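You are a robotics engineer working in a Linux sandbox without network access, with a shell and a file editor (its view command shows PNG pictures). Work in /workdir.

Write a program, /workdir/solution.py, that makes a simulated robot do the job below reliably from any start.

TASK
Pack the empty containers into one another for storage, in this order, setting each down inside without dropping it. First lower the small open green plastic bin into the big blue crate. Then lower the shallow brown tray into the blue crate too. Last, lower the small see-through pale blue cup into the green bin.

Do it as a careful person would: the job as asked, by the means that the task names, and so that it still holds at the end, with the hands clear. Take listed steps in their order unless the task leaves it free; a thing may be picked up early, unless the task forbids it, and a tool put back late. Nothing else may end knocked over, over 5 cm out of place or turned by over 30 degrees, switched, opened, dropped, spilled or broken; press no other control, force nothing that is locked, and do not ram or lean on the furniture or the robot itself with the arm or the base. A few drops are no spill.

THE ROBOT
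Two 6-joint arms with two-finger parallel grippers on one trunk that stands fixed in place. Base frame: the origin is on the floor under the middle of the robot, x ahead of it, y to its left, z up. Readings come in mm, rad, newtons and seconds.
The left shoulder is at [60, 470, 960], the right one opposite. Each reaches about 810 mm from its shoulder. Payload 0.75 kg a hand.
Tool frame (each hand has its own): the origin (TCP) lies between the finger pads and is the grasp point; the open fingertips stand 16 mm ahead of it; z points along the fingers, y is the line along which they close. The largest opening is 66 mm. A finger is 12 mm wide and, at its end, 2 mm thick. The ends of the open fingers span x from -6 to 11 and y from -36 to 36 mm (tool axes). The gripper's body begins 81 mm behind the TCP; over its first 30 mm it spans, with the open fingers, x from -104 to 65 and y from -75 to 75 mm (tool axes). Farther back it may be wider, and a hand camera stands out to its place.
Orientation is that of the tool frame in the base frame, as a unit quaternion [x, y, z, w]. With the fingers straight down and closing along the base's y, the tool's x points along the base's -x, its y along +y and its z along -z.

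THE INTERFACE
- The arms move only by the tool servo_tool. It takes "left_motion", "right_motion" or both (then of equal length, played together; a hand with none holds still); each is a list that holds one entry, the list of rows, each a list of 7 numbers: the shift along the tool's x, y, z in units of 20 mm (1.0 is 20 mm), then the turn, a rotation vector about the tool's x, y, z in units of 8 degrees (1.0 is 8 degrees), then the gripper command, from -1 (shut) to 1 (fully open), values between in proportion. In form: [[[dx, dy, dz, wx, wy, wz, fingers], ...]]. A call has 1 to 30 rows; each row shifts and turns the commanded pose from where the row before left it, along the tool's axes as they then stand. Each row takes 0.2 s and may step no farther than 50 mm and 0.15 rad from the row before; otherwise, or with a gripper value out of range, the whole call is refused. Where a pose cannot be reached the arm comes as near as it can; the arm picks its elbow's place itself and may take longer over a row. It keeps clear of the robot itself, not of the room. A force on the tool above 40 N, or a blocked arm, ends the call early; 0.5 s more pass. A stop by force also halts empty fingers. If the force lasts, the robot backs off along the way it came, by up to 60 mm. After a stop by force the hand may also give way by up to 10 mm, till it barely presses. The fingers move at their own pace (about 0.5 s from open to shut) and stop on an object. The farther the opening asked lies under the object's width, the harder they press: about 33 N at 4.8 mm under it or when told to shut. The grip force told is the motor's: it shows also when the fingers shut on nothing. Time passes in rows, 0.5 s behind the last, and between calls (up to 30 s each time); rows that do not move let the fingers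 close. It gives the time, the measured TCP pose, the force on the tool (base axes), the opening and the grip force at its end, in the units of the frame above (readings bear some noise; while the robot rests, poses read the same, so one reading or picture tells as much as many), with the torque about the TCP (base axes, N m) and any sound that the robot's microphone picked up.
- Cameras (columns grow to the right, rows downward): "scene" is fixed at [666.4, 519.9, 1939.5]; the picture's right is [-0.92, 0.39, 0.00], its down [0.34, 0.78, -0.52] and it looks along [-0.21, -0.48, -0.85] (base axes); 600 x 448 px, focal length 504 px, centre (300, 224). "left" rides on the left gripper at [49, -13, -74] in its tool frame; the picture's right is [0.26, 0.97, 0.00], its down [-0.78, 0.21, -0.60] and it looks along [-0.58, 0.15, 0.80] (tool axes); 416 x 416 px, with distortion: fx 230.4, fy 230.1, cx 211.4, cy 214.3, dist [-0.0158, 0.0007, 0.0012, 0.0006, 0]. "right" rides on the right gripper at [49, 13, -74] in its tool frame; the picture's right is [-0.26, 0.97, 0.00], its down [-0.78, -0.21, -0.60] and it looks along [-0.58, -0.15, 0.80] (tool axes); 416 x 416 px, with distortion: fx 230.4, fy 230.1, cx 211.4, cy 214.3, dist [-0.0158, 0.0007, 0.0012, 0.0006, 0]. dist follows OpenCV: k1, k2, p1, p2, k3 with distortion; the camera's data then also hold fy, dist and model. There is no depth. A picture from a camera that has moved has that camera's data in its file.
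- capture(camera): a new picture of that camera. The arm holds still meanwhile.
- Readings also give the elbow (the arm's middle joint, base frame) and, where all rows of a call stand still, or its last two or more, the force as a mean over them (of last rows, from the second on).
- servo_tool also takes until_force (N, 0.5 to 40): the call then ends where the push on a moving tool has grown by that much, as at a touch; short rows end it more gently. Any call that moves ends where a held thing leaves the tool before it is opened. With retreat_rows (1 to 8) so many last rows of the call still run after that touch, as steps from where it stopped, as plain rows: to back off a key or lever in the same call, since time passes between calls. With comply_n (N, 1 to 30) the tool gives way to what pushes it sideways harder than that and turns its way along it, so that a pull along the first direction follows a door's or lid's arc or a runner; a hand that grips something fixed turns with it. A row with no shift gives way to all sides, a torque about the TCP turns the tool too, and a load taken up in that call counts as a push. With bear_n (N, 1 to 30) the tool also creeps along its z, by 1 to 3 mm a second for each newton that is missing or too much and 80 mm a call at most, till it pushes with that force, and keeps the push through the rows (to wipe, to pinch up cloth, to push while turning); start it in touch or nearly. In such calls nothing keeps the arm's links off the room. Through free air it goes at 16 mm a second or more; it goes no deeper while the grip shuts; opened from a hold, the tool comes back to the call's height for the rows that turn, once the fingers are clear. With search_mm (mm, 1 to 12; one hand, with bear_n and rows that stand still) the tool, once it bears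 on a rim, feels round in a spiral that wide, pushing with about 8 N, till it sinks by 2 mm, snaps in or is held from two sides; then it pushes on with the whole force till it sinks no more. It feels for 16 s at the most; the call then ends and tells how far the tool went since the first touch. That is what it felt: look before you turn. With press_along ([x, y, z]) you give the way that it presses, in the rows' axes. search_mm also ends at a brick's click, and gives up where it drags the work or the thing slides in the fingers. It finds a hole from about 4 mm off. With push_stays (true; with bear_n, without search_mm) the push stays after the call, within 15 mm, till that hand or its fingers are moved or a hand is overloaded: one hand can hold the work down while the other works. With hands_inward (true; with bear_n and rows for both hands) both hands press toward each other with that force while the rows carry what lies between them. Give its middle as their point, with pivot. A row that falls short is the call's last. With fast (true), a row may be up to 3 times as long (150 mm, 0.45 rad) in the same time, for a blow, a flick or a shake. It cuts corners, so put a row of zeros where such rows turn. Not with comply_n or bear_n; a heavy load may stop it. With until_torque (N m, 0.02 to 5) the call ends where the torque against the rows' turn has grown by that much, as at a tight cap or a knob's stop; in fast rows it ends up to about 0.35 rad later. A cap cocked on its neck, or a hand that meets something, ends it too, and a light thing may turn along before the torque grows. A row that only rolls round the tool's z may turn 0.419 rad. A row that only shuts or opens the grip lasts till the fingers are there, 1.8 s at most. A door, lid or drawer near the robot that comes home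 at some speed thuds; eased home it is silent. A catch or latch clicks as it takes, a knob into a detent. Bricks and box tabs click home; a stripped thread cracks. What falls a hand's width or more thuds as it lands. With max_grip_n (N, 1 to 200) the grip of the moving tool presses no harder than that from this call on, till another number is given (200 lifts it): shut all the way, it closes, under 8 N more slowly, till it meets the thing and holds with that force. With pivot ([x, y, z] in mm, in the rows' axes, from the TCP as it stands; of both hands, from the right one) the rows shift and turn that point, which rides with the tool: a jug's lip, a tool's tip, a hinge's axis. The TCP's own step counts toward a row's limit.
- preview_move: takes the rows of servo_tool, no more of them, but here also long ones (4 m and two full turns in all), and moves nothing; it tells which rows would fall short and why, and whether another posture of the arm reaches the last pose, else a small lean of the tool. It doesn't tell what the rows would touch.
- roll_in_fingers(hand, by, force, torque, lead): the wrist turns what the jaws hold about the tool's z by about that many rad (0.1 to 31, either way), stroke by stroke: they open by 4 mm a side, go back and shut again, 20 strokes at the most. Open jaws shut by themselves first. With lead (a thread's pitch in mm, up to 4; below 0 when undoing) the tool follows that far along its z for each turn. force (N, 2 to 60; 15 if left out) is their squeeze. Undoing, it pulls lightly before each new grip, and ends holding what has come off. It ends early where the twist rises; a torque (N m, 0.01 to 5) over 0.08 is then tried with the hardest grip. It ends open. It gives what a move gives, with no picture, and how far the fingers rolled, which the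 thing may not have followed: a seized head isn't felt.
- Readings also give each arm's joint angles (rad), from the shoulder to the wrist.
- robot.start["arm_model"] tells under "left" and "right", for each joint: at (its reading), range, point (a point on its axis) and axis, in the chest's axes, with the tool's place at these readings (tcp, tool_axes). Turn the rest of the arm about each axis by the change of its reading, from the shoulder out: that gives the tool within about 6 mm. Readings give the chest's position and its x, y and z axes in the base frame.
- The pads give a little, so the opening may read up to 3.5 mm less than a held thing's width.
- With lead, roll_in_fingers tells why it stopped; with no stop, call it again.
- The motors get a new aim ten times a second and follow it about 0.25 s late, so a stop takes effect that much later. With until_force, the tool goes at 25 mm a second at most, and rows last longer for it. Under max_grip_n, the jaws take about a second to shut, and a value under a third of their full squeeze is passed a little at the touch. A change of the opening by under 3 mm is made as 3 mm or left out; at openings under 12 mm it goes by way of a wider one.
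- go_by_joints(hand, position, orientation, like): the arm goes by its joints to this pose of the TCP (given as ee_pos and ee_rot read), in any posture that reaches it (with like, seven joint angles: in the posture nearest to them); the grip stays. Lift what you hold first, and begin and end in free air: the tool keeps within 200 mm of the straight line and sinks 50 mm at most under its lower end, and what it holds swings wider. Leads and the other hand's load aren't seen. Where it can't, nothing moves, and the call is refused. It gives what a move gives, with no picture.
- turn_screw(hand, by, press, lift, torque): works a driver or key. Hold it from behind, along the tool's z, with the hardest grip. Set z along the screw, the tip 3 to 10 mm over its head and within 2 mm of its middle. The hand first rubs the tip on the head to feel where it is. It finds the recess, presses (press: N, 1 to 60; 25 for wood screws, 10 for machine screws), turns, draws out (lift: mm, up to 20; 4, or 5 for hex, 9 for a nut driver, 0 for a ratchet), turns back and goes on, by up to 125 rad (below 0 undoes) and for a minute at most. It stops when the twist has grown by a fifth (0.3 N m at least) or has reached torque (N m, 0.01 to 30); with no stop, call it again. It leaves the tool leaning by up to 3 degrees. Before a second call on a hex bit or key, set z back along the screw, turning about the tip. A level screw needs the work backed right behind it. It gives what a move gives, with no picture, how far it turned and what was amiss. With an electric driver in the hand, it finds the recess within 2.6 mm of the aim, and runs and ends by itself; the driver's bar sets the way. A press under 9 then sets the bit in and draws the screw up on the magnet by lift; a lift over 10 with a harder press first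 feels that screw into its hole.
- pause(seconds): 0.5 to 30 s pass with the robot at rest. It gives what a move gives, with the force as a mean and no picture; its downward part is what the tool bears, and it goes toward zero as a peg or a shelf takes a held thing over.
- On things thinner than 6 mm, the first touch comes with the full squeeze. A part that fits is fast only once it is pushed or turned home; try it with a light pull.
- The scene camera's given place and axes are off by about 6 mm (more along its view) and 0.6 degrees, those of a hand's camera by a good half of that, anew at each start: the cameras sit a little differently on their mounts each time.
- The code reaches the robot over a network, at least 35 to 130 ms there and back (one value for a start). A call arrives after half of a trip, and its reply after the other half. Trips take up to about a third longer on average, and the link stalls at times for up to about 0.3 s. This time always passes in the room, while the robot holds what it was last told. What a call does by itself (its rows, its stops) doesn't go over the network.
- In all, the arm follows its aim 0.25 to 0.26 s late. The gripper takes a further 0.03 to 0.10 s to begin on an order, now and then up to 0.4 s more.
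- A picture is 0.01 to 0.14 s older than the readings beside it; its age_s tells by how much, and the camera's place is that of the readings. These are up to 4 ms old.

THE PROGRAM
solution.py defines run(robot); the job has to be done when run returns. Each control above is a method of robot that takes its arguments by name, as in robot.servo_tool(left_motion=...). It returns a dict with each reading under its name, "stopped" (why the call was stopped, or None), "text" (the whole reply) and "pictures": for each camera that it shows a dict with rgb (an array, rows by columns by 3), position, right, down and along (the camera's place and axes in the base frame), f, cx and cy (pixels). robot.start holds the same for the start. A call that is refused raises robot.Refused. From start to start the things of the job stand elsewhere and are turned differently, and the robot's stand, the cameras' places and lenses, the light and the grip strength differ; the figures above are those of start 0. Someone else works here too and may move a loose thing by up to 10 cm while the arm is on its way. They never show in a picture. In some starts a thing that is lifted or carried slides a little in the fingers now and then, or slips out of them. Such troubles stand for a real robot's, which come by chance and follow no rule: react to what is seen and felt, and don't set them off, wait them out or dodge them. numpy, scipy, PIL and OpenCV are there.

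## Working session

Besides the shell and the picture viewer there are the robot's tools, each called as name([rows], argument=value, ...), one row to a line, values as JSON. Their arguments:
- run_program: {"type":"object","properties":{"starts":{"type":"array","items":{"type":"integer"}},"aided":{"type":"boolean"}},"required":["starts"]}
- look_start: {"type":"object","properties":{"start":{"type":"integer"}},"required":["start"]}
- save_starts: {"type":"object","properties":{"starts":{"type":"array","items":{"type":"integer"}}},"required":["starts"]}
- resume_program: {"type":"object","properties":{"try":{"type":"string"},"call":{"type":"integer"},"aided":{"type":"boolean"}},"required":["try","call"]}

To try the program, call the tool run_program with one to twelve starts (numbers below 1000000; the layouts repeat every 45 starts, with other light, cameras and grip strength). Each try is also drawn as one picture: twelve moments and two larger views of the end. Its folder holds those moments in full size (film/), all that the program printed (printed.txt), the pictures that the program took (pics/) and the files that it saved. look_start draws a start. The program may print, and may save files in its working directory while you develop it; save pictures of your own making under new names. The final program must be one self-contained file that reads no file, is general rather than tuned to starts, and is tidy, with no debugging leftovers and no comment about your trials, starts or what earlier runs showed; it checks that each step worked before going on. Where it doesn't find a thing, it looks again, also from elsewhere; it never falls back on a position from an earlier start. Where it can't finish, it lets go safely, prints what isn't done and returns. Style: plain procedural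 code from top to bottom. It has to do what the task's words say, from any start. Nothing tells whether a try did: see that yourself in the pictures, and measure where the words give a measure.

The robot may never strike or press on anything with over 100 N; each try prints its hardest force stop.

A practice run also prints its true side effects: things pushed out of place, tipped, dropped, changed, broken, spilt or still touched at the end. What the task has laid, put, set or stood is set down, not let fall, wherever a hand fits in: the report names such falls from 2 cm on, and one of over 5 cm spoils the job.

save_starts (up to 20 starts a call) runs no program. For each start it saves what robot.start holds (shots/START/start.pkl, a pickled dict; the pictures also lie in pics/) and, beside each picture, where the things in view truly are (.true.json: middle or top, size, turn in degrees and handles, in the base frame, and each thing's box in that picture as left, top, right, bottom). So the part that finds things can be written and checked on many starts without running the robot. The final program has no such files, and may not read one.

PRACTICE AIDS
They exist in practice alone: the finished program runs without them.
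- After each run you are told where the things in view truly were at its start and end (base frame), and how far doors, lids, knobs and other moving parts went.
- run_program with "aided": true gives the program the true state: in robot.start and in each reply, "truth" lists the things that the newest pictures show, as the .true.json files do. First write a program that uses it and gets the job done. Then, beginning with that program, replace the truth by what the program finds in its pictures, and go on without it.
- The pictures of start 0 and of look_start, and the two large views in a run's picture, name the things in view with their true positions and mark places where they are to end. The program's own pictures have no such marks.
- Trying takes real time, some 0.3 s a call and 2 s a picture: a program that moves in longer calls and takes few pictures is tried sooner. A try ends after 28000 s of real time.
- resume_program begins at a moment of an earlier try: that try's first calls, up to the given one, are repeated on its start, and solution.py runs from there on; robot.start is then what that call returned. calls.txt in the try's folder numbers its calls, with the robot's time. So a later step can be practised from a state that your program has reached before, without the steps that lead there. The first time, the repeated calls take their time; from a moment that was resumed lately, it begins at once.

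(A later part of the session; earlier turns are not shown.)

```bash
cd /workdir/dev; ls; wc -l src/*.py; cat src/a_head.py src/b_arm.py
```

```text
__pycache__
build.sh
col.py
common.py
devsol.py
harness.py
kin.py
m0.png
m1.png
m2.png
o1.txt
o2.txt
prog.py
reach.py
show.py
sm.sh
src
sub.py
t1.py
t2.py
t3.py
t4.py
t5.py
t6.py
t7.py
v.png
v1.py
vis.py
viz.py
xp.py
  164 src/a_head.py
   81 src/b_arm.py
  281 src/c_see.py
  200 src/d_plan.py
   98 src/e_move.py
  163 src/f_job.py
  987 total
"""Lower the green bin and the brown tray into the blue crate, then the cup into the bin.

Each thing is found by fitting its outline to the pictures, pinched by one wall, carried over the crate's rim
and lowered till it touches. Lengths are in mm, angles in rad, and poses are 4 x 4 frames in the base's axes.
"""
from functools import cache

import cv2
import numpy as np
from scipy.spatial.transform import Rotation

SIDES = ('left', 'right')
UP = np.array([0.0, 0.0, 1.0])
CUBE = np.array([(x, y, z) for x in (-1, 1) for y in (-1, 1) for z in (-1, 1)], float)

# A thing's frame lies in the middle of its foot. Outlines are (half length, half width, corner radius).
SHAPES = {
    'crate': dict(top=(193, 173, 16), foot=(186, 166, 13), height=160, lip=7, floor=4),
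    'bin': dict(top=(83, 68, 14), foot=(80, 65, 11), height=50, lip=7, floor=4),
    'tray': dict(top=(88, 53, 14), foot=(85, 50, 11), height=14, lip=7, floor=4),
    'cup': dict(top=(33, 33, 33), foot=(23, 23, 23), height=58, lip=1, floor=2),
}
GOES_INTO = {'bin': 'crate', 'tray': 'crate', 'cup': 'bin'}
MAY_HOLD = {'crate': (), 'bin': ('crate',), 'tray': ('crate',), 'cup': ('bin', 'tray', 'crate')}
WORKTOP = 912.0
CEILING = 1430.0

SHOULDER = {'left': np.array([60.0, 470.0, 960.0]), 'right': np.array([60.0, -470.0, 960.0])}
UPPER_ARM, FOREARM, HAND = 305.9, 300.0, 199.7
REACH = 599.0
WIDE_OPEN = 66.0

# A pinch has the TCP this far in from the rim's edge and this high over the foot, and leans as the wall does.
# The margin is the room that the thing should have round it where it is set down.
PINCH = {
    'bin': dict(inset=4, height=35, lean=0.0, opening=40, margin=40),
    'tray': dict(inset=4, height=22, lean=0.0, opening=32, margin=40),
    'cup': dict(inset=1, height=50, lean=0.16, opening=36, margin=30),
}
RELEASE = 22.0
EMPTY_GAP = 1.0
STRAIGHT = 35.0
PLACE_STEPS = (0, 2, 2, 25, 25, 0.3)
TOO_COSTLY = 200.0


# ---------------------------------------------------------------- geometry

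def frame(position=(0, 0, 0), turn=(0, 0, 0)):
    """Frames from positions and rotation vectors."""
    position, turn = np.broadcast_arrays(np.asarray(position, float), np.asarray(turn, float))
    result = np.zeros(position.shape[:-1] + (4, 4))
    result[..., :3, :3] = Rotation.from_rotvec(turn.reshape(-1, 3).copy()).as_matrix().reshape(turn.shape + (3,))
    result[..., :3, 3] = position
    result[..., 3, 3] = 1
    return result


def vectors(x, y, z):
    return np.stack(np.broadcast_arrays(x, y, z), -1).astype(float)


def standing(x, y, z, yaw):
    return frame(vectors(x, y, z), vectors(0, 0, yaw))


def placed(pose, points):
    return points @ np.swapaxes(pose[..., :3, :3], -1, -2) + pose[..., None, :3, 3]


def nudged(pose, shift=(0, 0, 0), turn=(0, 0, 0)):
    """The pose shifted, and turned about its own origin, along the base's axes."""
    result = frame(turn=turn) @ pose
    result[..., :3, 3] = pose[..., :3, 3]
    return frame(shift) @ result


def raised(pose, height):
    return nudged(pose, height * UP)


def turn_of(matrix):
    return Rotation.from_matrix(matrix[:3, :3]).as_rotvec()


def unit(vector):
    return vector / (np.linalg.norm(vector, axis=-1, keepdims=True) + 1e-9)


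def ramp(value, low, high):
    return np.clip((value - low) / (high - low), 0, 1)


def ring(outline, z, per_side, per_corner):
    """Points round a rounded rectangle at height z, and their outward normals."""
    a, b, radius = outline
    if a == radius:
        angle = np.linspace(0, 2 * np.pi, 4 * per_side, endpoint=False)
        normal = vectors(np.cos(angle), np.sin(angle), 0)
        return normal * radius + z * UP, normal
    angle = np.r_[np.zeros(per_side), np.linspace(0, np.pi / 2, per_corner + 2)[1:-1]]
    along = np.r_[np.linspace(-1, 1, per_side), np.ones(per_corner)]
    normal = vectors(np.cos(angle), np.sin(angle), 0)
    points, normals = [], []
    for quarter, (out, half) in enumerate([(a, b), (b, a)] * 2):
        turn = standing(0, 0, 0, quarter * np.pi / 2)
        points.append(placed(turn, vectors(out - radius, along * (half - radius), z) + radius * normal))
        normals.append(placed(turn, normal))
    return np.vstack(points), np.vstack(normals)


@cache
def rings(name, per_side, per_corner):
    shape = SHAPES[name]
    top, normal = ring(shape['top'], shape['height'], per_side, per_corner)
    return top, ring(shape['foot'], 0, per_side, per_corner)[0], normal


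def skeleton(name):
    return np.vstack(rings(name, 8, 1)[:2])


def corner_distance(u, v):
    return np.hypot(np.maximum(u, 0), np.maximum(v, 0)) + np.minimum(np.maximum(u, v), 0)


def beyond(outline, points):
    """How far the points lie outside the outline, seen from above (negative within it)."""
    a, b, radius = outline
    return corner_distance(np.abs(points[..., 0]) - a + radius, np.abs(points[..., 1]) - b + radius) - radius


def inner(name):
    a, b, radius = SHAPES[name]['top']
    lip = SHAPES[name]['lip']
    return a - lip, b - lip, radius - lip


def within(job, name, point):
    """Whether the point lies over that container's opening."""
    pose = job['where'].get(name)
    return pose is not None and beyond(inner(name), placed(np.linalg.inv(pose), point[None]))[0] < 0


def floor_height(job, name):
    return job['where'][name][2, 3] + SHAPES[name]['floor']


def support_height(job, name, point):
    for container in MAY_HOLD[name]:
        if within(job, container, point):
            return floor_height(job, container)
    return WORKTOP


def packed(job, name):
    pose = job['where'].get(name)
    return pose is not None and within(job, GOES_INTO[name], pose[:3, 3])


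def difference(name, one, other):
    """How far the rim of a thing lies, at the worst, from where it lies in the other pose."""
    top = rings(name, 5, 1)[0]
    return np.abs(beyond(SHAPES[name]['top'], placed(np.linalg.inv(one) @ other, top))).max()


# ---------------------------------------------------------------- the arms' shape and reach

def edges(x, y, z, spacing=20):
    """Points along the edges of a box."""
    lines = [np.linspace(low, high, int(np.ceil((high - low) / spacing)) + 1) for low, high in (x, y, z)]
    points = np.stack(np.meshgrid(*lines), -1).reshape(-1, 3)
    return points[np.sum([np.isin(points[:, i], limits) for i, limits in enumerate((x, y, z))], 0) >= 2]


def finger(sign, gap, margin=0):
    return np.array([(across * (width + margin), sign * (gap / 2 + out), z)
                     for z, width, thick in ((15 + margin, 9, 2), (-15, 20, 15), (-35, 26, 22), (-58, 32, 28))
                     for across in (-1, 1) for out in (-margin, thick + margin)], float)


@cache
def hand_parts(side):
    """The rail, the two cameras and the motor of a gripper, in its tool frame."""
    lens = 13 if side == 'right' else -13
    return [edges((-20, 20), (-76, 76), (-100, -72)), edges((33, 63), (lens - 13, lens + 13), (-90, -66), 30),
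            edges((-110, -58), (-22, 22), (-138, -95), 26), edges((-42, 33), (-18, 18), (-135, -75), 38)]


def hand_points(side, gap):
    return np.vstack([finger(-1, gap), finger(1, gap), *hand_parts(side)])


def true_pose(job, side, reading):
    shift, turn = job['bias'][side]
    return frame(shift) @ reading @ frame(turn=turn)


def read_pose(job, side, tool):
    shift, turn = job['bias'][side]
    return frame(-shift) @ tool @ frame(turn=-turn)


def reading_of(reply, side):
    return frame(reply[side + '_ee_pos'], Rotation.from_quat(reply[side + '_ee_rot']).as_rotvec())


def tool_now(job, side):
    return true_pose(job, side, reading_of(job['reply'], side))


def posture(job, side, tools):
    """The elbow's and the wrist's places for these tool poses, and the reach that is left (negative if none)."""
    reading = read_pose(job, side, tools)
    along = reading[..., :3, 2]
    wrist = reading[..., :3, 3] - HAND * along
    out = wrist - SHOULDER[side]
    span = np.linalg.norm(out, axis=-1)
    azimuth = np.arctan2(out[..., 1], out[..., 0])
    bent = np.clip(span, 100, UPPER_ARM + FOREARM - 0.01)
    rise = np.arcsin(out[..., 2] / span) + np.arccos((UPPER_ARM**2 + bent**2 - FOREARM**2) / (2 * UPPER_ARM * bent))
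    elbow = SHOULDER[side] + UPPER_ARM * vectors(np.cos(rise) * np.cos(azimuth), np.cos(rise) * np.sin(azimuth),
                                                 np.sin(rise))
    forearm = unit(wrist - elbow)
    bend = np.arccos(np.clip((along * forearm).sum(-1), -1, 1))
    hinge = unit(np.cross(forearm, along))
    roll = np.arctan2((reading[..., :3, 0] * hinge).sum(-1), (reading[..., :3, 1] * hinge).sum(-1))
    joints = np.min([2.13 - bend, bend - 0.4, 2.4 - np.abs(roll), rise - 0.2], 0)
    return elbow, wrist, np.minimum(REACH - span, 200 * joints)


def leaning(position, heading, tilt):
    """Tool poses that close across the heading, with the fingers tilted from straight down toward it."""
    return standing(*np.moveaxis(position, -1, 0), heading) @ frame(turn=vectors(0, np.pi - tilt, 0))


def arm_points(job, side, tools, gap):
    """Points on the fingers (the first 32), the gripper and the forearm, the radius round each, and the reach left."""
    elbow, wrist, slack = posture(job, side, tools)
    hand = hand_points(side, gap)
    neck = vectors(0, 0, np.array([-150, -175, -200]))
    share = np.linspace(0.08, 0.8, 10)
    forearm = wrist[..., None, :] + share[:, None] * (elbow - wrist)[..., None, :]
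    points = np.concatenate([placed(tools, np.vstack([hand, neck])), forearm], -2)
    return points, np.r_[np.zeros(len(hand)), [36] * 3, np.where(share < 0.5, 30, 20)], slack
```

```bash
cd /workdir/dev; cat src/c_see.py
```

```text
# ---------------------------------------------------------------- finding things in pictures

def camera_pose(picture):
    axes = Rotation.from_matrix(np.c_[picture['right'], picture['down'], picture['along']])
    return frame(picture['position'], axes.as_rotvec())


def make_view(job, camera, picture):
    """An undistorted picture with its camera's pose and a mask of what the robot hides in it."""
    image, focal = picture['rgb'], picture['f']
    if 'dist' in picture:
        lens, ideal = (np.array([[focal, 0, picture['cx']], [0, fy, picture['cy']], [0, 0, 1]])
                       for fy in (picture['fy'], focal))
        maps = cv2.initUndistortRectifyMap(lens, np.array(picture['dist'], float), None, ideal,
                                           image.shape[1::-1], cv2.CV_32FC1)
        image = cv2.remap(image, *maps, cv2.INTER_LINEAR, borderMode=cv2.BORDER_REPLICATE)
    view = dict(camera=camera, image=image.astype(np.float32), focal=focal, pose=camera_pose(picture),
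                centre=np.array([picture['cx'], picture['cy']]), hidden=np.zeros(image.shape[:2], np.float32))
    view['pivot'] = view['pose'][:3, 3]
    if camera == 'scene':
        view['pose'] = job.get('scene', view['pose'])
    else:
        view['reading'] = view['pose'] @ np.linalg.inv(job['mount'][camera])
        view['tool'] = true_pose(job, camera, view['reading'])
        view.update(pose=view['tool'] @ job['mount'][camera], pivot=view['tool'][:3, 3])
    for side in SIDES:
        gap = job['reply'][side + '_finger_gap']
        tool = view['tool'] if side == camera else tool_now(job, side)
        for sign in (-1, 1):
            hide(view, placed(tool, finger(sign, gap, 3 if side == camera else 14)))
        if side != camera:
            elbow, wrist, _ = posture(job, side, tool)
            for part in hand_parts(side):
                hide(view, (placed(tool, part)[:, None] + CUBE * 12).reshape(-1, 3))
            for a, b in ((SHOULDER[side], elbow), (elbow, wrist), (wrist, placed(tool, -100 * UP[None])[0])):
                hide(view, np.vstack([a + CUBE * 32, b + CUBE * 32]))
    view['hidden_by_arms'] = view['hidden'].copy()
    if job['held']:
        side = job['held']['side']
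        hide(view, (placed(tool_now(job, side), load_of(job, side))[:, None] + CUBE * 8).reshape(-1, 3))
    return view


def project(view, points, pose=None):
    pose = view['pose'] if pose is None else pose
    local = (points - pose[:3, 3]) @ pose[:3, :3]
    return local[..., :2] / np.maximum(local[..., 2:], 1) * view['focal'] + view['centre'], local[..., 2]


def hide(view, points):
    pixels, depth = project(view, points)
    if (depth > 3).sum() > 2:
        cv2.fillConvexPoly(view['hidden'], cv2.convexHull(pixels[depth > 3].clip(-9000, 9000).astype(np.int32)), 1)


def sample(image, pixels, outside=0):
    return cv2.remap(image, pixels.astype(np.float32), None, cv2.INTER_LINEAR, borderValue=outside)


def behind_crate(job, name, eye, points):
    """Which points a wall of the crate hides from the eye."""
    if name == 'crate' or 'crate' not in job['where']:
        return np.zeros(points.shape[:-1], bool)
    back = np.linalg.inv(job['where']['crate'])
    points = placed(back, points)
    ray = placed(back, eye[None])[0] - points
    rim = (SHAPES['crate']['height'] + 8 - points[..., 2]) / np.maximum(ray[..., 2], 1)
    half, step = np.array(SHAPES['crate']['top'][:2]) - 4, ray[..., :2] + 1e-6
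    one, other = (-half - points[..., :2]) / step, (half - points[..., :2]) / step
    enter, leave = np.minimum(one, other).max(-1), np.maximum(one, other).min(-1)
    return (enter < leave) & (leave > 0) & (np.where(enter > 0, enter, leave) < np.minimum(rim, 1))


def likeness(view, name):
    """How well each pixel has the colour of that thing, from 0 to 1."""
    red, green, blue = np.moveaxis(cv2.GaussianBlur(view['image'], (0, 0), 0.7), -1, 0)
    total = red + green + blue + 15
    warmth = (red - blue) / total
    if name == 'crate':
        return ramp(-warmth, 0.04, 0.14)
    if name == 'bin':
        return ramp((green - np.maximum(red, blue)) / total, 0.02, 0.08)
    if name == 'tray':
        return ramp((red - green) / total, 0.04, 0.09) * ramp(warmth, 0.06, 0.13) * ramp(total, 560, 460)
    worktop = (total > 250) & (warmth > 0.01) & (warmth < 0.17) & (np.abs(2 * green - red - blue) < 0.06 * total)
    usual = float(np.percentile(warmth[worktop], 60)) if worktop.sum() > 500 else 0.08
    return ramp(usual - warmth, 0.03, 0.09) * ramp(total, 180, 280) * ramp(warmth, -0.2, -0.13)


def match(job, view, name, like, poses, band):
    """For each pose, the share of the outline that has the thing's colour inside only, and the share in view."""
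    top, foot, normal = rings(name, 6, 1)
    points = placed(poses, np.vstack([top - band * normal, foot - band * normal,
                                      top + band * normal, foot + band * normal]))
    pixels, depth = project(view, points)
    unseen = (sample(view['hidden'], pixels, 1) > 0) | (depth < 10)
    unseen |= behind_crate(job, name, view['pose'][:3, 3], points)
    colour = np.where(unseen, 1, sample(like, pixels)).reshape(len(poses), 2, 2, -1).min(2)
    unseen = unseen.reshape(len(poses), 2, 2, -1)
    inside, outside = colour[:, 0], 1 - colour[:, 1]
    seen = ~unseen[:, 0].all(1)
    agreement = (inside * outside - 0.7 * (1 - inside)) * seen
    return agreement.mean(1), (seen & ~unseen[:, 1].any(1)).mean(1)


def candidates(job, view, name, like, near):
    """The few upright poses whose outlines match the picture best."""
    size = SHAPES[name]['top'][0]
    step = 4 + size / 20
    low, high = ((300, -900), (850, 900)) if near is None else (near[:2, 3] - 140, near[:2, 3] + 140)
    x, y = (grid.ravel() for grid in np.meshgrid(np.arange(low[0], high[0], step), np.arange(low[1], high[1], step)))
    z = WORKTOP + 3 if near is None else near[2, 3]
    middle = ring(np.array(SHAPES[name]['foot']) * 0.6, SHAPES[name]['height'], 2, 0)[0]
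    spots = vectors(x, y, z)[:, None] + middle
    pixels, depth = project(view, spots)
    colour = np.hstack([(sample(like, part) * (1 - sample(view['hidden'], part, 1))).sum(1)
                        for part in np.array_split(pixels, 4)]) * (depth > 10).all(1)
    keep = np.flatnonzero(colour > 1.5)
    if not len(keep):
        return []
    yaws = [0.0] if name == 'cup' else np.linspace(0, np.pi, int(2.2 * size / step), endpoint=False)
    poses = standing(x[keep, None], y[keep, None], z, np.array(yaws)).reshape(-1, 4, 4)
    score = np.hstack([match(job, view, name, like, poses[i:i + 3000], step)[0] for i in range(0, len(poses), 3000)])
    best = []
    for index in np.argsort(-score)[:400]:
        if score[index] < max(0.12, 0.7 * score.max()) or len(best) == 4:
            break
        if all(difference(name, poses[index], other) > 2 * step for other in best):
            best.append(poses[index])
    return best


def visible_edges(name, eye):
    """Points on the edges that show from the eye, their directions, and which lie on the rim's inner side."""
    top, foot, normal = rings(name, 20, 4)
    tangent = np.cross(UP, normal)
    facing = (unit(eye - foot) * unit(np.cross(tangent, top - foot))).sum(1)
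    front = facing > 0
    low = facing > {'cup': 0, 'tray': 1}.get(name, 0.25)
    points, directions = [top[~front], foot[low]], [tangent[~front], tangent[low]]
    if name == 'cup':
        for i in np.flatnonzero(front != np.roll(front, -1)):
            points.append(top[i] + np.linspace(0.1, 0.9, 10)[:, None] * (foot[i] - top[i]))
            directions.append(np.tile(unit(top[i] - foot[i]) * (1 if front[i] else -1), (10, 1)))
    outer = sum(len(part) for part in points)
    if name != 'cup':
        points.append((top - SHAPES[name]['lip'] * normal)[front])
        directions.append(-tangent[front])
    points = np.vstack(points)
    return points, np.vstack(directions), np.arange(len(points)) >= outer


def find_edges(view, like, pixels, normal, on_lip, radius):
    """Along each normal: the offset of the thing's edge in the picture, and whether there is one."""
    offsets = np.arange(-radius - 3, radius + 3.01, 0.5)
    line = pixels[:, None] + offsets[:, None] * normal[:, None]
    colour, member = sample(view['image'], line), sample(like, line)
    level = np.cumsum(np.where(on_lip[:, None], 4 * np.log(colour.sum(-1) + 30), member), 1)
    blocked = np.cumsum(sample(view['hidden'], line, 1), 1)
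    at = np.arange(6, len(offsets) - 6)
    drop = (level[:, at - 1] - level[:, at - 6] - level[:, at + 5] + level[:, at]) / 5
    drop[on_lip[:, None] & (member[:, at - 3] < 0.5) | (blocked[:, at + 5] > blocked[:, at - 6])] = 0
    best = (drop * np.exp(-0.35 * (offsets[at] / radius) ** 2)).argmax(1)
    rows, peak = np.arange(len(best)), at[best]
    contrast = unit(colour[rows, peak - 5] - colour[rows, peak + 5])
    weight = np.maximum(((colour[:, :-2] - colour[:, 2:]) * contrast[:, None]).sum(-1), 0) ** 2
    weight *= np.abs(np.arange(1, len(offsets) - 1) - peak[:, None]) <= 4
    return (weight * offsets[1:-1]).sum(1) / (weight.sum(1) + 1e-6), drop[rows, best] > 0.4


def fit(job, view, name, like, pose, spread, radii=(12, 8, 5, 3, 3)):
    """Refine the camera's and the thing's poses till the outline lies on the picture's edges.

    spread says how far each may be off: the camera's shift and turn, then the thing's along its own axes.
    """
    spread = np.array(spread, float)
    pivot = frame(view['pivot'])
    mount = np.linalg.inv(pivot) @ view['pose']
    probe = np.diag(np.repeat([1e-2, 1e-4, 1e-2, 1e-4], 3))

    def poses(change):
        return pivot @ frame(change[:3], change[3:6]) @ mount, pose @ frame(change[6:9], change[9:])

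    def shown(change, points):
        camera, thing = poses(change)
        return project(view, placed(thing, points), camera)

    change = np.zeros(12)
    for radius in radii:
        camera, thing = poses(change)
        points, direction, on_lip = visible_edges(name, (np.linalg.inv(thing) @ camera)[:3, 3])
        pixels, depth = shown(change, points)
        normal = unit(shown(change, points + direction / 2)[0] - pixels)[:, ::-1] * (-1, 1)
        seen = (depth > 25) & (sample(view['hidden'], pixels[None], 1)[0] == 0)
        seen &= ~behind_crate(job, name, camera[:3, 3], placed(thing, points))
        if seen.sum() < 10:
            return None
        expected = (seen & ((points[:, 2] > 0) | (name == 'cup'))).sum()
        offset, found = find_edges(view, like, pixels[seen], normal[seen], on_lip[seen], radius)
        if found.sum() < 10:
            return None
        points, normal = points[seen][found], normal[seen][found]
        target = pixels[seen][found] + offset[found, None] * normal
        for _ in range(4):
            miss, *varied = (((shown(change + step, points)[0] - target) * normal).sum(1) for step in [0, *probe])
            slope = (np.array(varied) - miss).T / probe.diagonal()
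            weight = 0.25 / (1 + (miss / max(1, radius / 4)) ** 2)
            knowledge = slope.T @ (slope * weight[:, None]) + np.diag(spread ** -2)
            change = change - np.linalg.solve(knowledge, slope.T @ (weight * miss) + change / spread**2)
    camera, thing = poses(change)
    count = int(((np.abs(miss) < 1.5) & ((points[:, 2] > 0) | (name == 'cup'))).sum())
    return dict(pose=thing, camera=camera, change=change, count=count, share=count / max(expected, 1),
                doubt=np.sqrt(np.linalg.inv(knowledge).diagonal()), strain=np.abs(change / spread).max())


def evidence(result):
    """How strongly a fit speaks for its pose; nought or less if it doesn't convince."""
    if result is None or result['strain'] > 4 or result['share'] < 0.6:
        return 0
    return result['count'] * (2.5 - 1.5 / result['share'])


def upright(job, name, pose):
    x, y, _ = pose[:3, 3]
    return standing(x, y, support_height(job, name, pose[:3, 3]), np.arctan2(pose[1, 0], pose[0, 0]))


def detect(job, view, name, camera_spread):
    """The best fit of the thing in this view: where it was last seen, else near there, else anywhere."""
    like = likeness(view, name)
    known = job['where'].get(name)
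    spread = np.r_[np.repeat(camera_spread, 3), 100, 100, 5 if view['camera'] in SIDES else 3, 0.004, 0.004, 0.6]
    if known is not None:
        result = fit(job, view, name, like, upright(job, name, known), spread)
        if evidence(result) > 14 and result['share'] > 0.75 and difference(name, known, result['pose']) < 20:
            return result
    for near in ([] if known is None else [known]) + [None]:
        results = [fit(job, view, name, like, upright(job, name, pose), spread)
                   for pose in candidates(job, view, name, like, near)]
        best = max((result for result in results if result and result['doubt'][6:8].max() < 20), key=evidence, default=None)
        if evidence(best) > 30:
            return best
    return None


def take_view(job, camera):
    return make_view(job, camera, job['robot'].capture(camera=camera)['pictures'][camera])


def adopt_camera(job, view, camera_pose_):
    """Take over a better pose of the camera; for a hand's camera it tells how far the arm's readings are off."""
    view['pose'] = camera_pose_
    if view['camera'] == 'scene':
        job['scene'] = camera_pose_
    else:
        tool = camera_pose_ @ np.linalg.inv(job['mount'][view['camera']])
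        job['bias'][view['camera']] = (tool[:3, 3] - view['reading'][:3, 3],
                                       turn_of(np.linalg.inv(view['reading']) @ tool))


def observe(job, view, name):
    """Bring the thing's pose up to date from this view. Gives how far it lies from where it was, or None if unseen."""
    by_hand = view['camera'] != 'scene'
    result = detect(job, view, name, (0.5, 0.02) if by_hand else (1, 0.001))
    if result is None:
        return None
    if by_hand and name != 'cup':
        adopt_camera(job, view, result['camera'])
    known, pose = job['where'].get(name), result['pose']
    moved = np.inf if known is None else difference(name, known, pose)
    if known is not None and name != 'cup':
        pose = min((pose, pose @ standing(0, 0, 0, np.pi)), key=lambda twin: np.abs(twin - known)[:2, :2].sum())
        for other in GOES_INTO:
            if name in MAY_HOLD[other] and other in job['where'] and within(job, name, job['where'][other][:3, 3]):
                job['where'][other] = pose @ np.linalg.inv(known) @ job['where'][other]
    if known is not None and name == 'cup':
        pose[:3, :3] = known[:3, :3]
    job['where'][name] = pose
    return moved
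```

```bash
cd /workdir/dev; cat src/d_plan.py src/e_move.py
```

```text
# ---------------------------------------------------------------- choosing grasps, places and ways

def obstacles(job, name, point):
    """The other things as (name, pose, hollow); a container round that point counts as hollow."""
    return [(other, pose, other in MAY_HOLD[name] and within(job, other, point))
            for other, pose in job['where'].items() if other != name]


def clearance(points, things, radius=0):
    """The least distance from each set of points to these things."""
    least = np.full(points.shape[:-2], 200.0)
    for name, pose, hollow in things:
        local = placed(np.linalg.inv(pose), points)
        aside = -beyond(inner(name), local) if hollow else beyond(SHAPES[name]['top'], local)
        least = np.minimum(least, (corner_distance(aside, local[..., 2] - SHAPES[name]['height']) - radius).min(-1))
    return least


def shortfall(value, wish):
    """A cost that is nought at the wished value, 60 at zero, and rises on steeply below that."""
    return 60 * ramp(value, wish, 0) ** 3 + 8 * np.maximum(-value, 0)


def arm_cost(job, side, tools, gap, things):
    points, radius, slack = arm_points(job, side, tools, gap)
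    return (shortfall(clearance(points, things, radius), 36) + 0.06 * shortfall(slack, 40) + 6 * np.maximum(-slack, 0)
            + shortfall(CEILING - (points[..., 2] + radius).max(-1), 60))


def minimise(cost, tries, steps, most, fewest, rounds):
    """Let the best tries wander downhill, each by itself; gives those that are left and their costs, best first."""
    random = np.random.default_rng(0)
    costs = cost(tries)
    for done in np.linspace(0, 1, rounds):
        keep = np.argsort(costs)[:int(most * (fewest / most) ** done)]
        tries, costs = tries[keep], costs[keep]
        size = random.uniform(0, 1 - 0.7 * done, (len(keep), 1)) * (random.uniform(size=tries.shape) < 0.45)
        others = tries + random.normal(size=tries.shape) * size * steps
        other_costs = cost(others)
        better = other_costs < costs
        tries[better], costs[better] = others[better], other_costs[better]
    order = np.argsort(costs)
    return tries[order], costs[order]


def all_grasps(name):
    """Tool poses that pinch a wall, in the thing's frame, by wall, place along it and tilt, with a cost for each."""
    a, b, _ = SHAPES[name]['top']
    walls = 24 if name == 'cup' else 4
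    way, offset, tilt = np.meshgrid(np.arange(2 * walls), [0] if name == 'cup' else np.linspace(-1, 1, 7),
                                    np.arange(0, 46, 3), indexing='ij')
    wall, pinch = way // 2, PINCH[name]
    offset = offset * (np.where(wall % 2, a, b) - 38)
    contact = vectors(np.where(wall % 2, b, a) - pinch['inset'], offset, pinch['height'])
    tools = nudged(leaning(contact, (way % 2 - 0.5) * np.pi, np.radians(tilt)), turn=(0, pinch['lean'], 0))
    tools = standing(0, 0, 0, wall * 2 * np.pi / walls) @ tools
    return tools, 0.06 * np.abs(offset) + 0.1 * tilt + 0.5 * np.maximum(tilt - 33, 0)


def pick_costs(job, side, name, grasps):
    """The cost of taking the thing by each grasp where it stands."""
    pose = job['where'][name]
    tools = pose @ grasps
    points, radius, _ = arm_points(job, side, tools, PINCH[name]['opening'])
    cost = arm_cost(job, side, tools, PINCH[name]['opening'], obstacles(job, name, pose[:3, 3]))
    cost += shortfall(clearance(points[..., 32:, :], [(name, pose, False)], radius[32:]), 16)
    if not within(job, 'crate', pose[:3, 3]):
        # Other things may stand close by on the worktop, so the hand should overhang toward the robot only.
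        out = np.minimum(beyond(SHAPES[name]['top'], placed(np.linalg.inv(pose), points)),
                         points[..., 0] - pose[0, 3] + 60) + radius
        height = points[..., 2] - radius - WORKTOP
        overhang = np.maximum(np.minimum(out - 10, 110 - height), np.minimum(out - 80, 230 - height))
        cost += 0.2 * np.maximum(overhang.max(-1), 0)
    return cost


def placing(job, side, name, grasps, grasp_costs):
    """The ways for one arm to set the thing into its container by one of these grasps, roughly searched."""
    container = job['where'][GOES_INTO[name]]
    things = obstacles(job, name, container[:3, 3])
    headings = np.arctan2(-grasps[..., 0, 1], grasps[..., 1, 1])
    tool_to_thing = np.linalg.inv(standing(grasps[..., 0, 3], grasps[..., 1, 3], 0, headings))

    def unpack(tries):
        """A try is a grasp's three indices, then the TCP's place and heading in the container."""
        index = tuple(np.clip(tries[:, :3].round().astype(int), 0, np.array(grasp_costs.shape) - 1).T)
        spot = standing(*tries[:, 3:5].T, SHAPES[GOES_INTO[name]]['floor'], tries[:, 5])
        return grasps[index], container @ spot @ tool_to_thing[index], grasp_costs[index]

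    def cost(tries):
        chosen, goals, costs = unpack(tries)
        return (costs + arm_cost(job, side, goals @ chosen, RELEASE, things)
                + shortfall(clearance(placed(goals, skeleton(name)), things), PINCH[name]['margin']))

    random = np.random.default_rng(0)
    limits = np.r_[inner(GOES_INTO[name])[:2], np.pi]
    tries = np.c_[random.choice(np.argwhere(grasp_costs <= grasp_costs.min() + 40), 30000),
                  random.uniform(-limits, limits, (30000, 3))]
    chosen, goals, _ = unpack(tries)
    tries = tries[np.argsort(-np.minimum(posture(job, side, goals @ chosen)[2], -15), kind='stable')[:3000]]
    tries, costs = minimise(cost, tries, PLACE_STEPS, 800, 300, 30)
    return dict(side=side, tries=tries, costs=costs, cost=cost, unpack=unpack)


def best_placing(job, name):
    """The placing of the arm that is better suited, or of the one that holds the thing."""
    held = job['held']
    if held and held['name'] == name:
        return placing(job, held['side'], name, held['grasp'][None, None, None], np.zeros((1, 1, 1)))
    grasps, grasp_costs = all_grasps(name)
    costs = {side: grasp_costs + pick_costs(job, side, name, grasps) for side in SIDES}
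    return min((placing(job, side, name, grasps, costs[side]) for side in SIDES if costs[side].min() < TOO_COSTLY),
               key=lambda found: found['costs'][0], default=None)


def choose(job, name):
    """The arm, the grasp and the place for the thing. The bin's place has to leave room for the tray."""
    first, later = best_placing(job, name), None
    if first is None:
        return None
    if name == 'bin' and 'tray' in job['where'] and not packed(job, 'tray'):
        later = best_placing(dict(job, where={key: job['where'][key] for key in ('crate', 'tray')}), 'tray')

    def cost_of_both(tries):
        standing_bin = [('bin', first['unpack'](tries[:, :6])[1], False)]
        grasps, goals, _ = later['unpack'](tries[:, 6:])
        hand = placed(goals @ grasps, hand_points(later['side'], RELEASE))
        return (first['cost'](tries[:, :6]) + later['cost'](tries[:, 6:]) + shortfall(clearance(hand, standing_bin), 36)
                + shortfall(clearance(placed(goals, skeleton('tray')), standing_bin), PINCH['tray']['margin']))

    if later:
        random = np.random.default_rng(0)
        pairs = np.c_[random.choice(first['tries'], 4000), random.choice(later['tries'], 4000)]
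        best = minimise(cost_of_both, pairs, np.tile(PLACE_STEPS, 2), 500, 25, 260)[0][:1, :6]
    else:
        best = minimise(first['cost'], first['tries'], PLACE_STEPS, 300, 25, 100)[0][:1]
    grasps, goals, _ = first['unpack'](best)
    return dict(side=first['side'], grasp=grasps[0], goal=goals[0], cost=first['cost'](best)[0])


def headroom(job, side, tools, load):
    """How far the hand and its load lie above the height at which they pass safely over the crate."""
    points = np.vstack([hand_points(side, WIDE_OPEN), load])
    return placed(tools, points)[..., 2].min(-1) - job['where']['crate'][2, 3] - SHAPES['crate']['height'] - 30


def way_up(job, side, tool, gap, load, things, gaze=None):
    """Poses that lead from here to above the crate's rim: nearly straight up at first, then as the reach allows."""
    def ways(tries):
        """A try holds the slope and the curve of a sideways shift and of a lean."""
        slope, curve = tries[:, None, :4], tries[:, None, 4:]
        rise = -headroom(job, side, nudged(tool, turn=vectors(*(slope + curve)[:, 0, 2:].T, 0) / 250), load)
        heights = np.linspace(STRAIGHT, np.maximum(rise, STRAIGHT + 5), 7).T
        share = (heights / heights[:, -1:])[..., None]
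        aside = np.moveaxis(share * slope + share**2 * curve, -1, 0)
        return nudged(tool, vectors(*aside[:2], heights), vectors(*aside[2:], 0) / 250), np.linalg.norm(aside, axis=0)

    def cost(tries):
        tools, aside = ways(tries)
        costs = arm_cost(job, side, tools, gap, things)
        if len(load):
            costs += shortfall(clearance(placed(tools, load), things), 30)
        total = costs.max(1) + costs.mean(1) + 0.5 * aside[:, 0] + 0.0004 * aside[:, -1] ** 2
        if gaze is not None:
            seen = placed(np.linalg.inv(tools[:, 2] @ job['mount'][side]), gaze[None])[:, 0]
            total += np.maximum(np.abs(np.degrees(np.arctan2(-seen[:, 1], seen[:, 2])) - 18) - 6, 0)
        return total

    tries = np.random.default_rng(0).normal(size=(200, 8)) * np.linspace(0, 50, 200)[:, None]
    return [tool, *ways(minimise(cost, tries, 30, 40, 8, 90)[0][:1])[0][0]]


def in_reach(job, side, tool):
    """The pose, drawn toward the shoulder by as much as the arm falls short of it."""
    for _ in range(3):
        out = posture(job, side, tool)[1] - SHOULDER[side]
        tool = nudged(tool, -unit(out * (1, 1, 0)) * np.clip(np.linalg.norm(out) - REACH, 0, 40))
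    return tool


def way_across(job, side, start, end, load):
    """Poses that swing the tool round its shoulder from one high pose to another, above the crate's rim."""
    def coordinates(tool):
        out = tool[:3, 3] - SHOULDER[side]
        azimuth = np.arctan2(out[1], out[0])
        axes = standing(0, 0, 0, -azimuth) @ tool
        tilt = unit(np.cross(-UP, axes[:3, 2])) * np.arccos(np.clip(-axes[2, 2], -1, 1))
        across = (frame(turn=-tilt) @ axes)[:3, 1]
        return np.r_[np.hypot(*out[:2]), azimuth, tool[2, 3], np.arctan2(-across[0], across[1]), tilt]

    def pose(radius, azimuth, z, heading, *tilt):
        tool = nudged(leaning(vectors(radius, 0, z), heading, 0), turn=tilt)
        return standing(*SHOULDER[side][:2], 0, azimuth) @ tool

    first, last = coordinates(start), coordinates(end)
    count = int(np.ceil(np.abs((last - first) * (1, 450, 1, 200, 200, 200, 200)).max() / 25))
    way = [pose(*(first + share * (last - first))) for share in np.linspace(0, 1, count + 1)[1:-1]]
    return [in_reach(job, side, raised(tool, max(-headroom(job, side, tool, load), 0))) for tool in way] + [end]


# ---------------------------------------------------------------- moving

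class Setback(Exception):
    """A step did not go as it should; the arm is to rise and the thing is to be tried again."""


def servo(job, side, rows):
    command = 2 * job['opening'][side] / WIDE_OPEN - 1
    motion = [[[float(value) for value in (*row, command)] for row in rows]]
    job['reply'] = job['robot'].servo_tool(**{side + '_motion': motion})
    return job['reply']['stopped']


def move(job, side, way, step=25):
    """Lead the tool from where it is through these poses. Gives the reason if it was stopped."""
    pose, rows = reading_of(job['reply'], side), []
    for goal in (read_pose(job, side, tool) for tool in way):
        shift, turn = goal[:3, 3] - pose[:3, 3], turn_of(np.linalg.inv(pose) @ goal)
        count = int(max(np.linalg.norm(shift), 250 * np.linalg.norm(turn)) / step + 0.999) or 1
        for row in range(count):
            axes = (pose @ frame(turn=turn * row / count))[:3, :3]
            rows.append(np.r_[shift @ axes / 20, np.degrees(turn) / 8] / count)
        pose = goal
    for start in range(0, len(rows), 30):
        stopped = servo(job, side, rows[start:start + 30])
        if stopped:
            return stopped
    return None


def follow(job, side, way, step=25):
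    stopped = move(job, side, way, step)
    if stopped:
        raise Setback(stopped)


def set_fingers(job, side, opening):
    job['opening'][side] = opening
    servo(job, side, [np.zeros(6)])


def load_of(job, side):
    """Points on what this hand holds, in its tool frame."""
    held = job['held']
    if not held or held['side'] != side:
        return np.zeros((0, 3))
    return placed(np.linalg.inv(held['grasp']), skeleton(held['name']))


def rise(job, side):
    """Bring the hand up to where it may pass over the crate. The arm sags at first, so it goes in two parts."""
    tool, load = tool_now(job, side), load_of(job, side)
    if headroom(job, side, tool, load) < -15:
        things = [(name, pose, within(job, name, tool[:3, 3]) and name != 'tray') for name, pose in job['where'].items()
                  if name == 'crate' or len(load) and name != job['held']['name']]
        way = way_up(job, side, tool, job['opening'][side], load, things)
        follow(job, side, way[1:2], 12)
        follow(job, side, way[1:], 20)


def travel(job, side, tool):
    """Go to a high pose, with the other arm out of the way."""
    for other in SIDES:
        if other != side:
            park(job, other)
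    rise(job, side)
    job['parked'].discard(side)
    load = load_of(job, side)
    follow(job, side, way_across(job, side, tool_now(job, side), tool, load), 26 if len(load) else 36)


def park(job, side):
    if side not in job['parked']:
        rise(job, side)
        follow(job, side, way_across(job, side, tool_now(job, side), job['home'][side], load_of(job, side)), 36)
        job['parked'].add(side)


def sink(job, side, goal, past):
    """Sink in short steps to so far past the goal. The joints are soft, so a touch shows as a growing lag.

    Gives the height above the goal at which something was touched, else None.
    """
    tool, lag = tool_now(job, side), 0
    for _ in range(20):
        height = tool[2, 3] - goal[2, 3]
        if lag > (6 if height < 7 else 16):
            follow(job, side, [raised(tool, lag)])
            return height
        if height < 2.5 - past:
            break
        step = min(np.clip(height / 2, 6, 14), height + past)
        follow(job, side, [in_reach(job, side, raised(goal, height - step)) if height > 18 else raised(tool, -step)], 5)
        gained, tool = tool[2, 3] - tool_now(job, side)[2, 3], tool_now(job, side)
        lag = (lag + step - gained) * (gained < 0.7 * step)
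    return None
```

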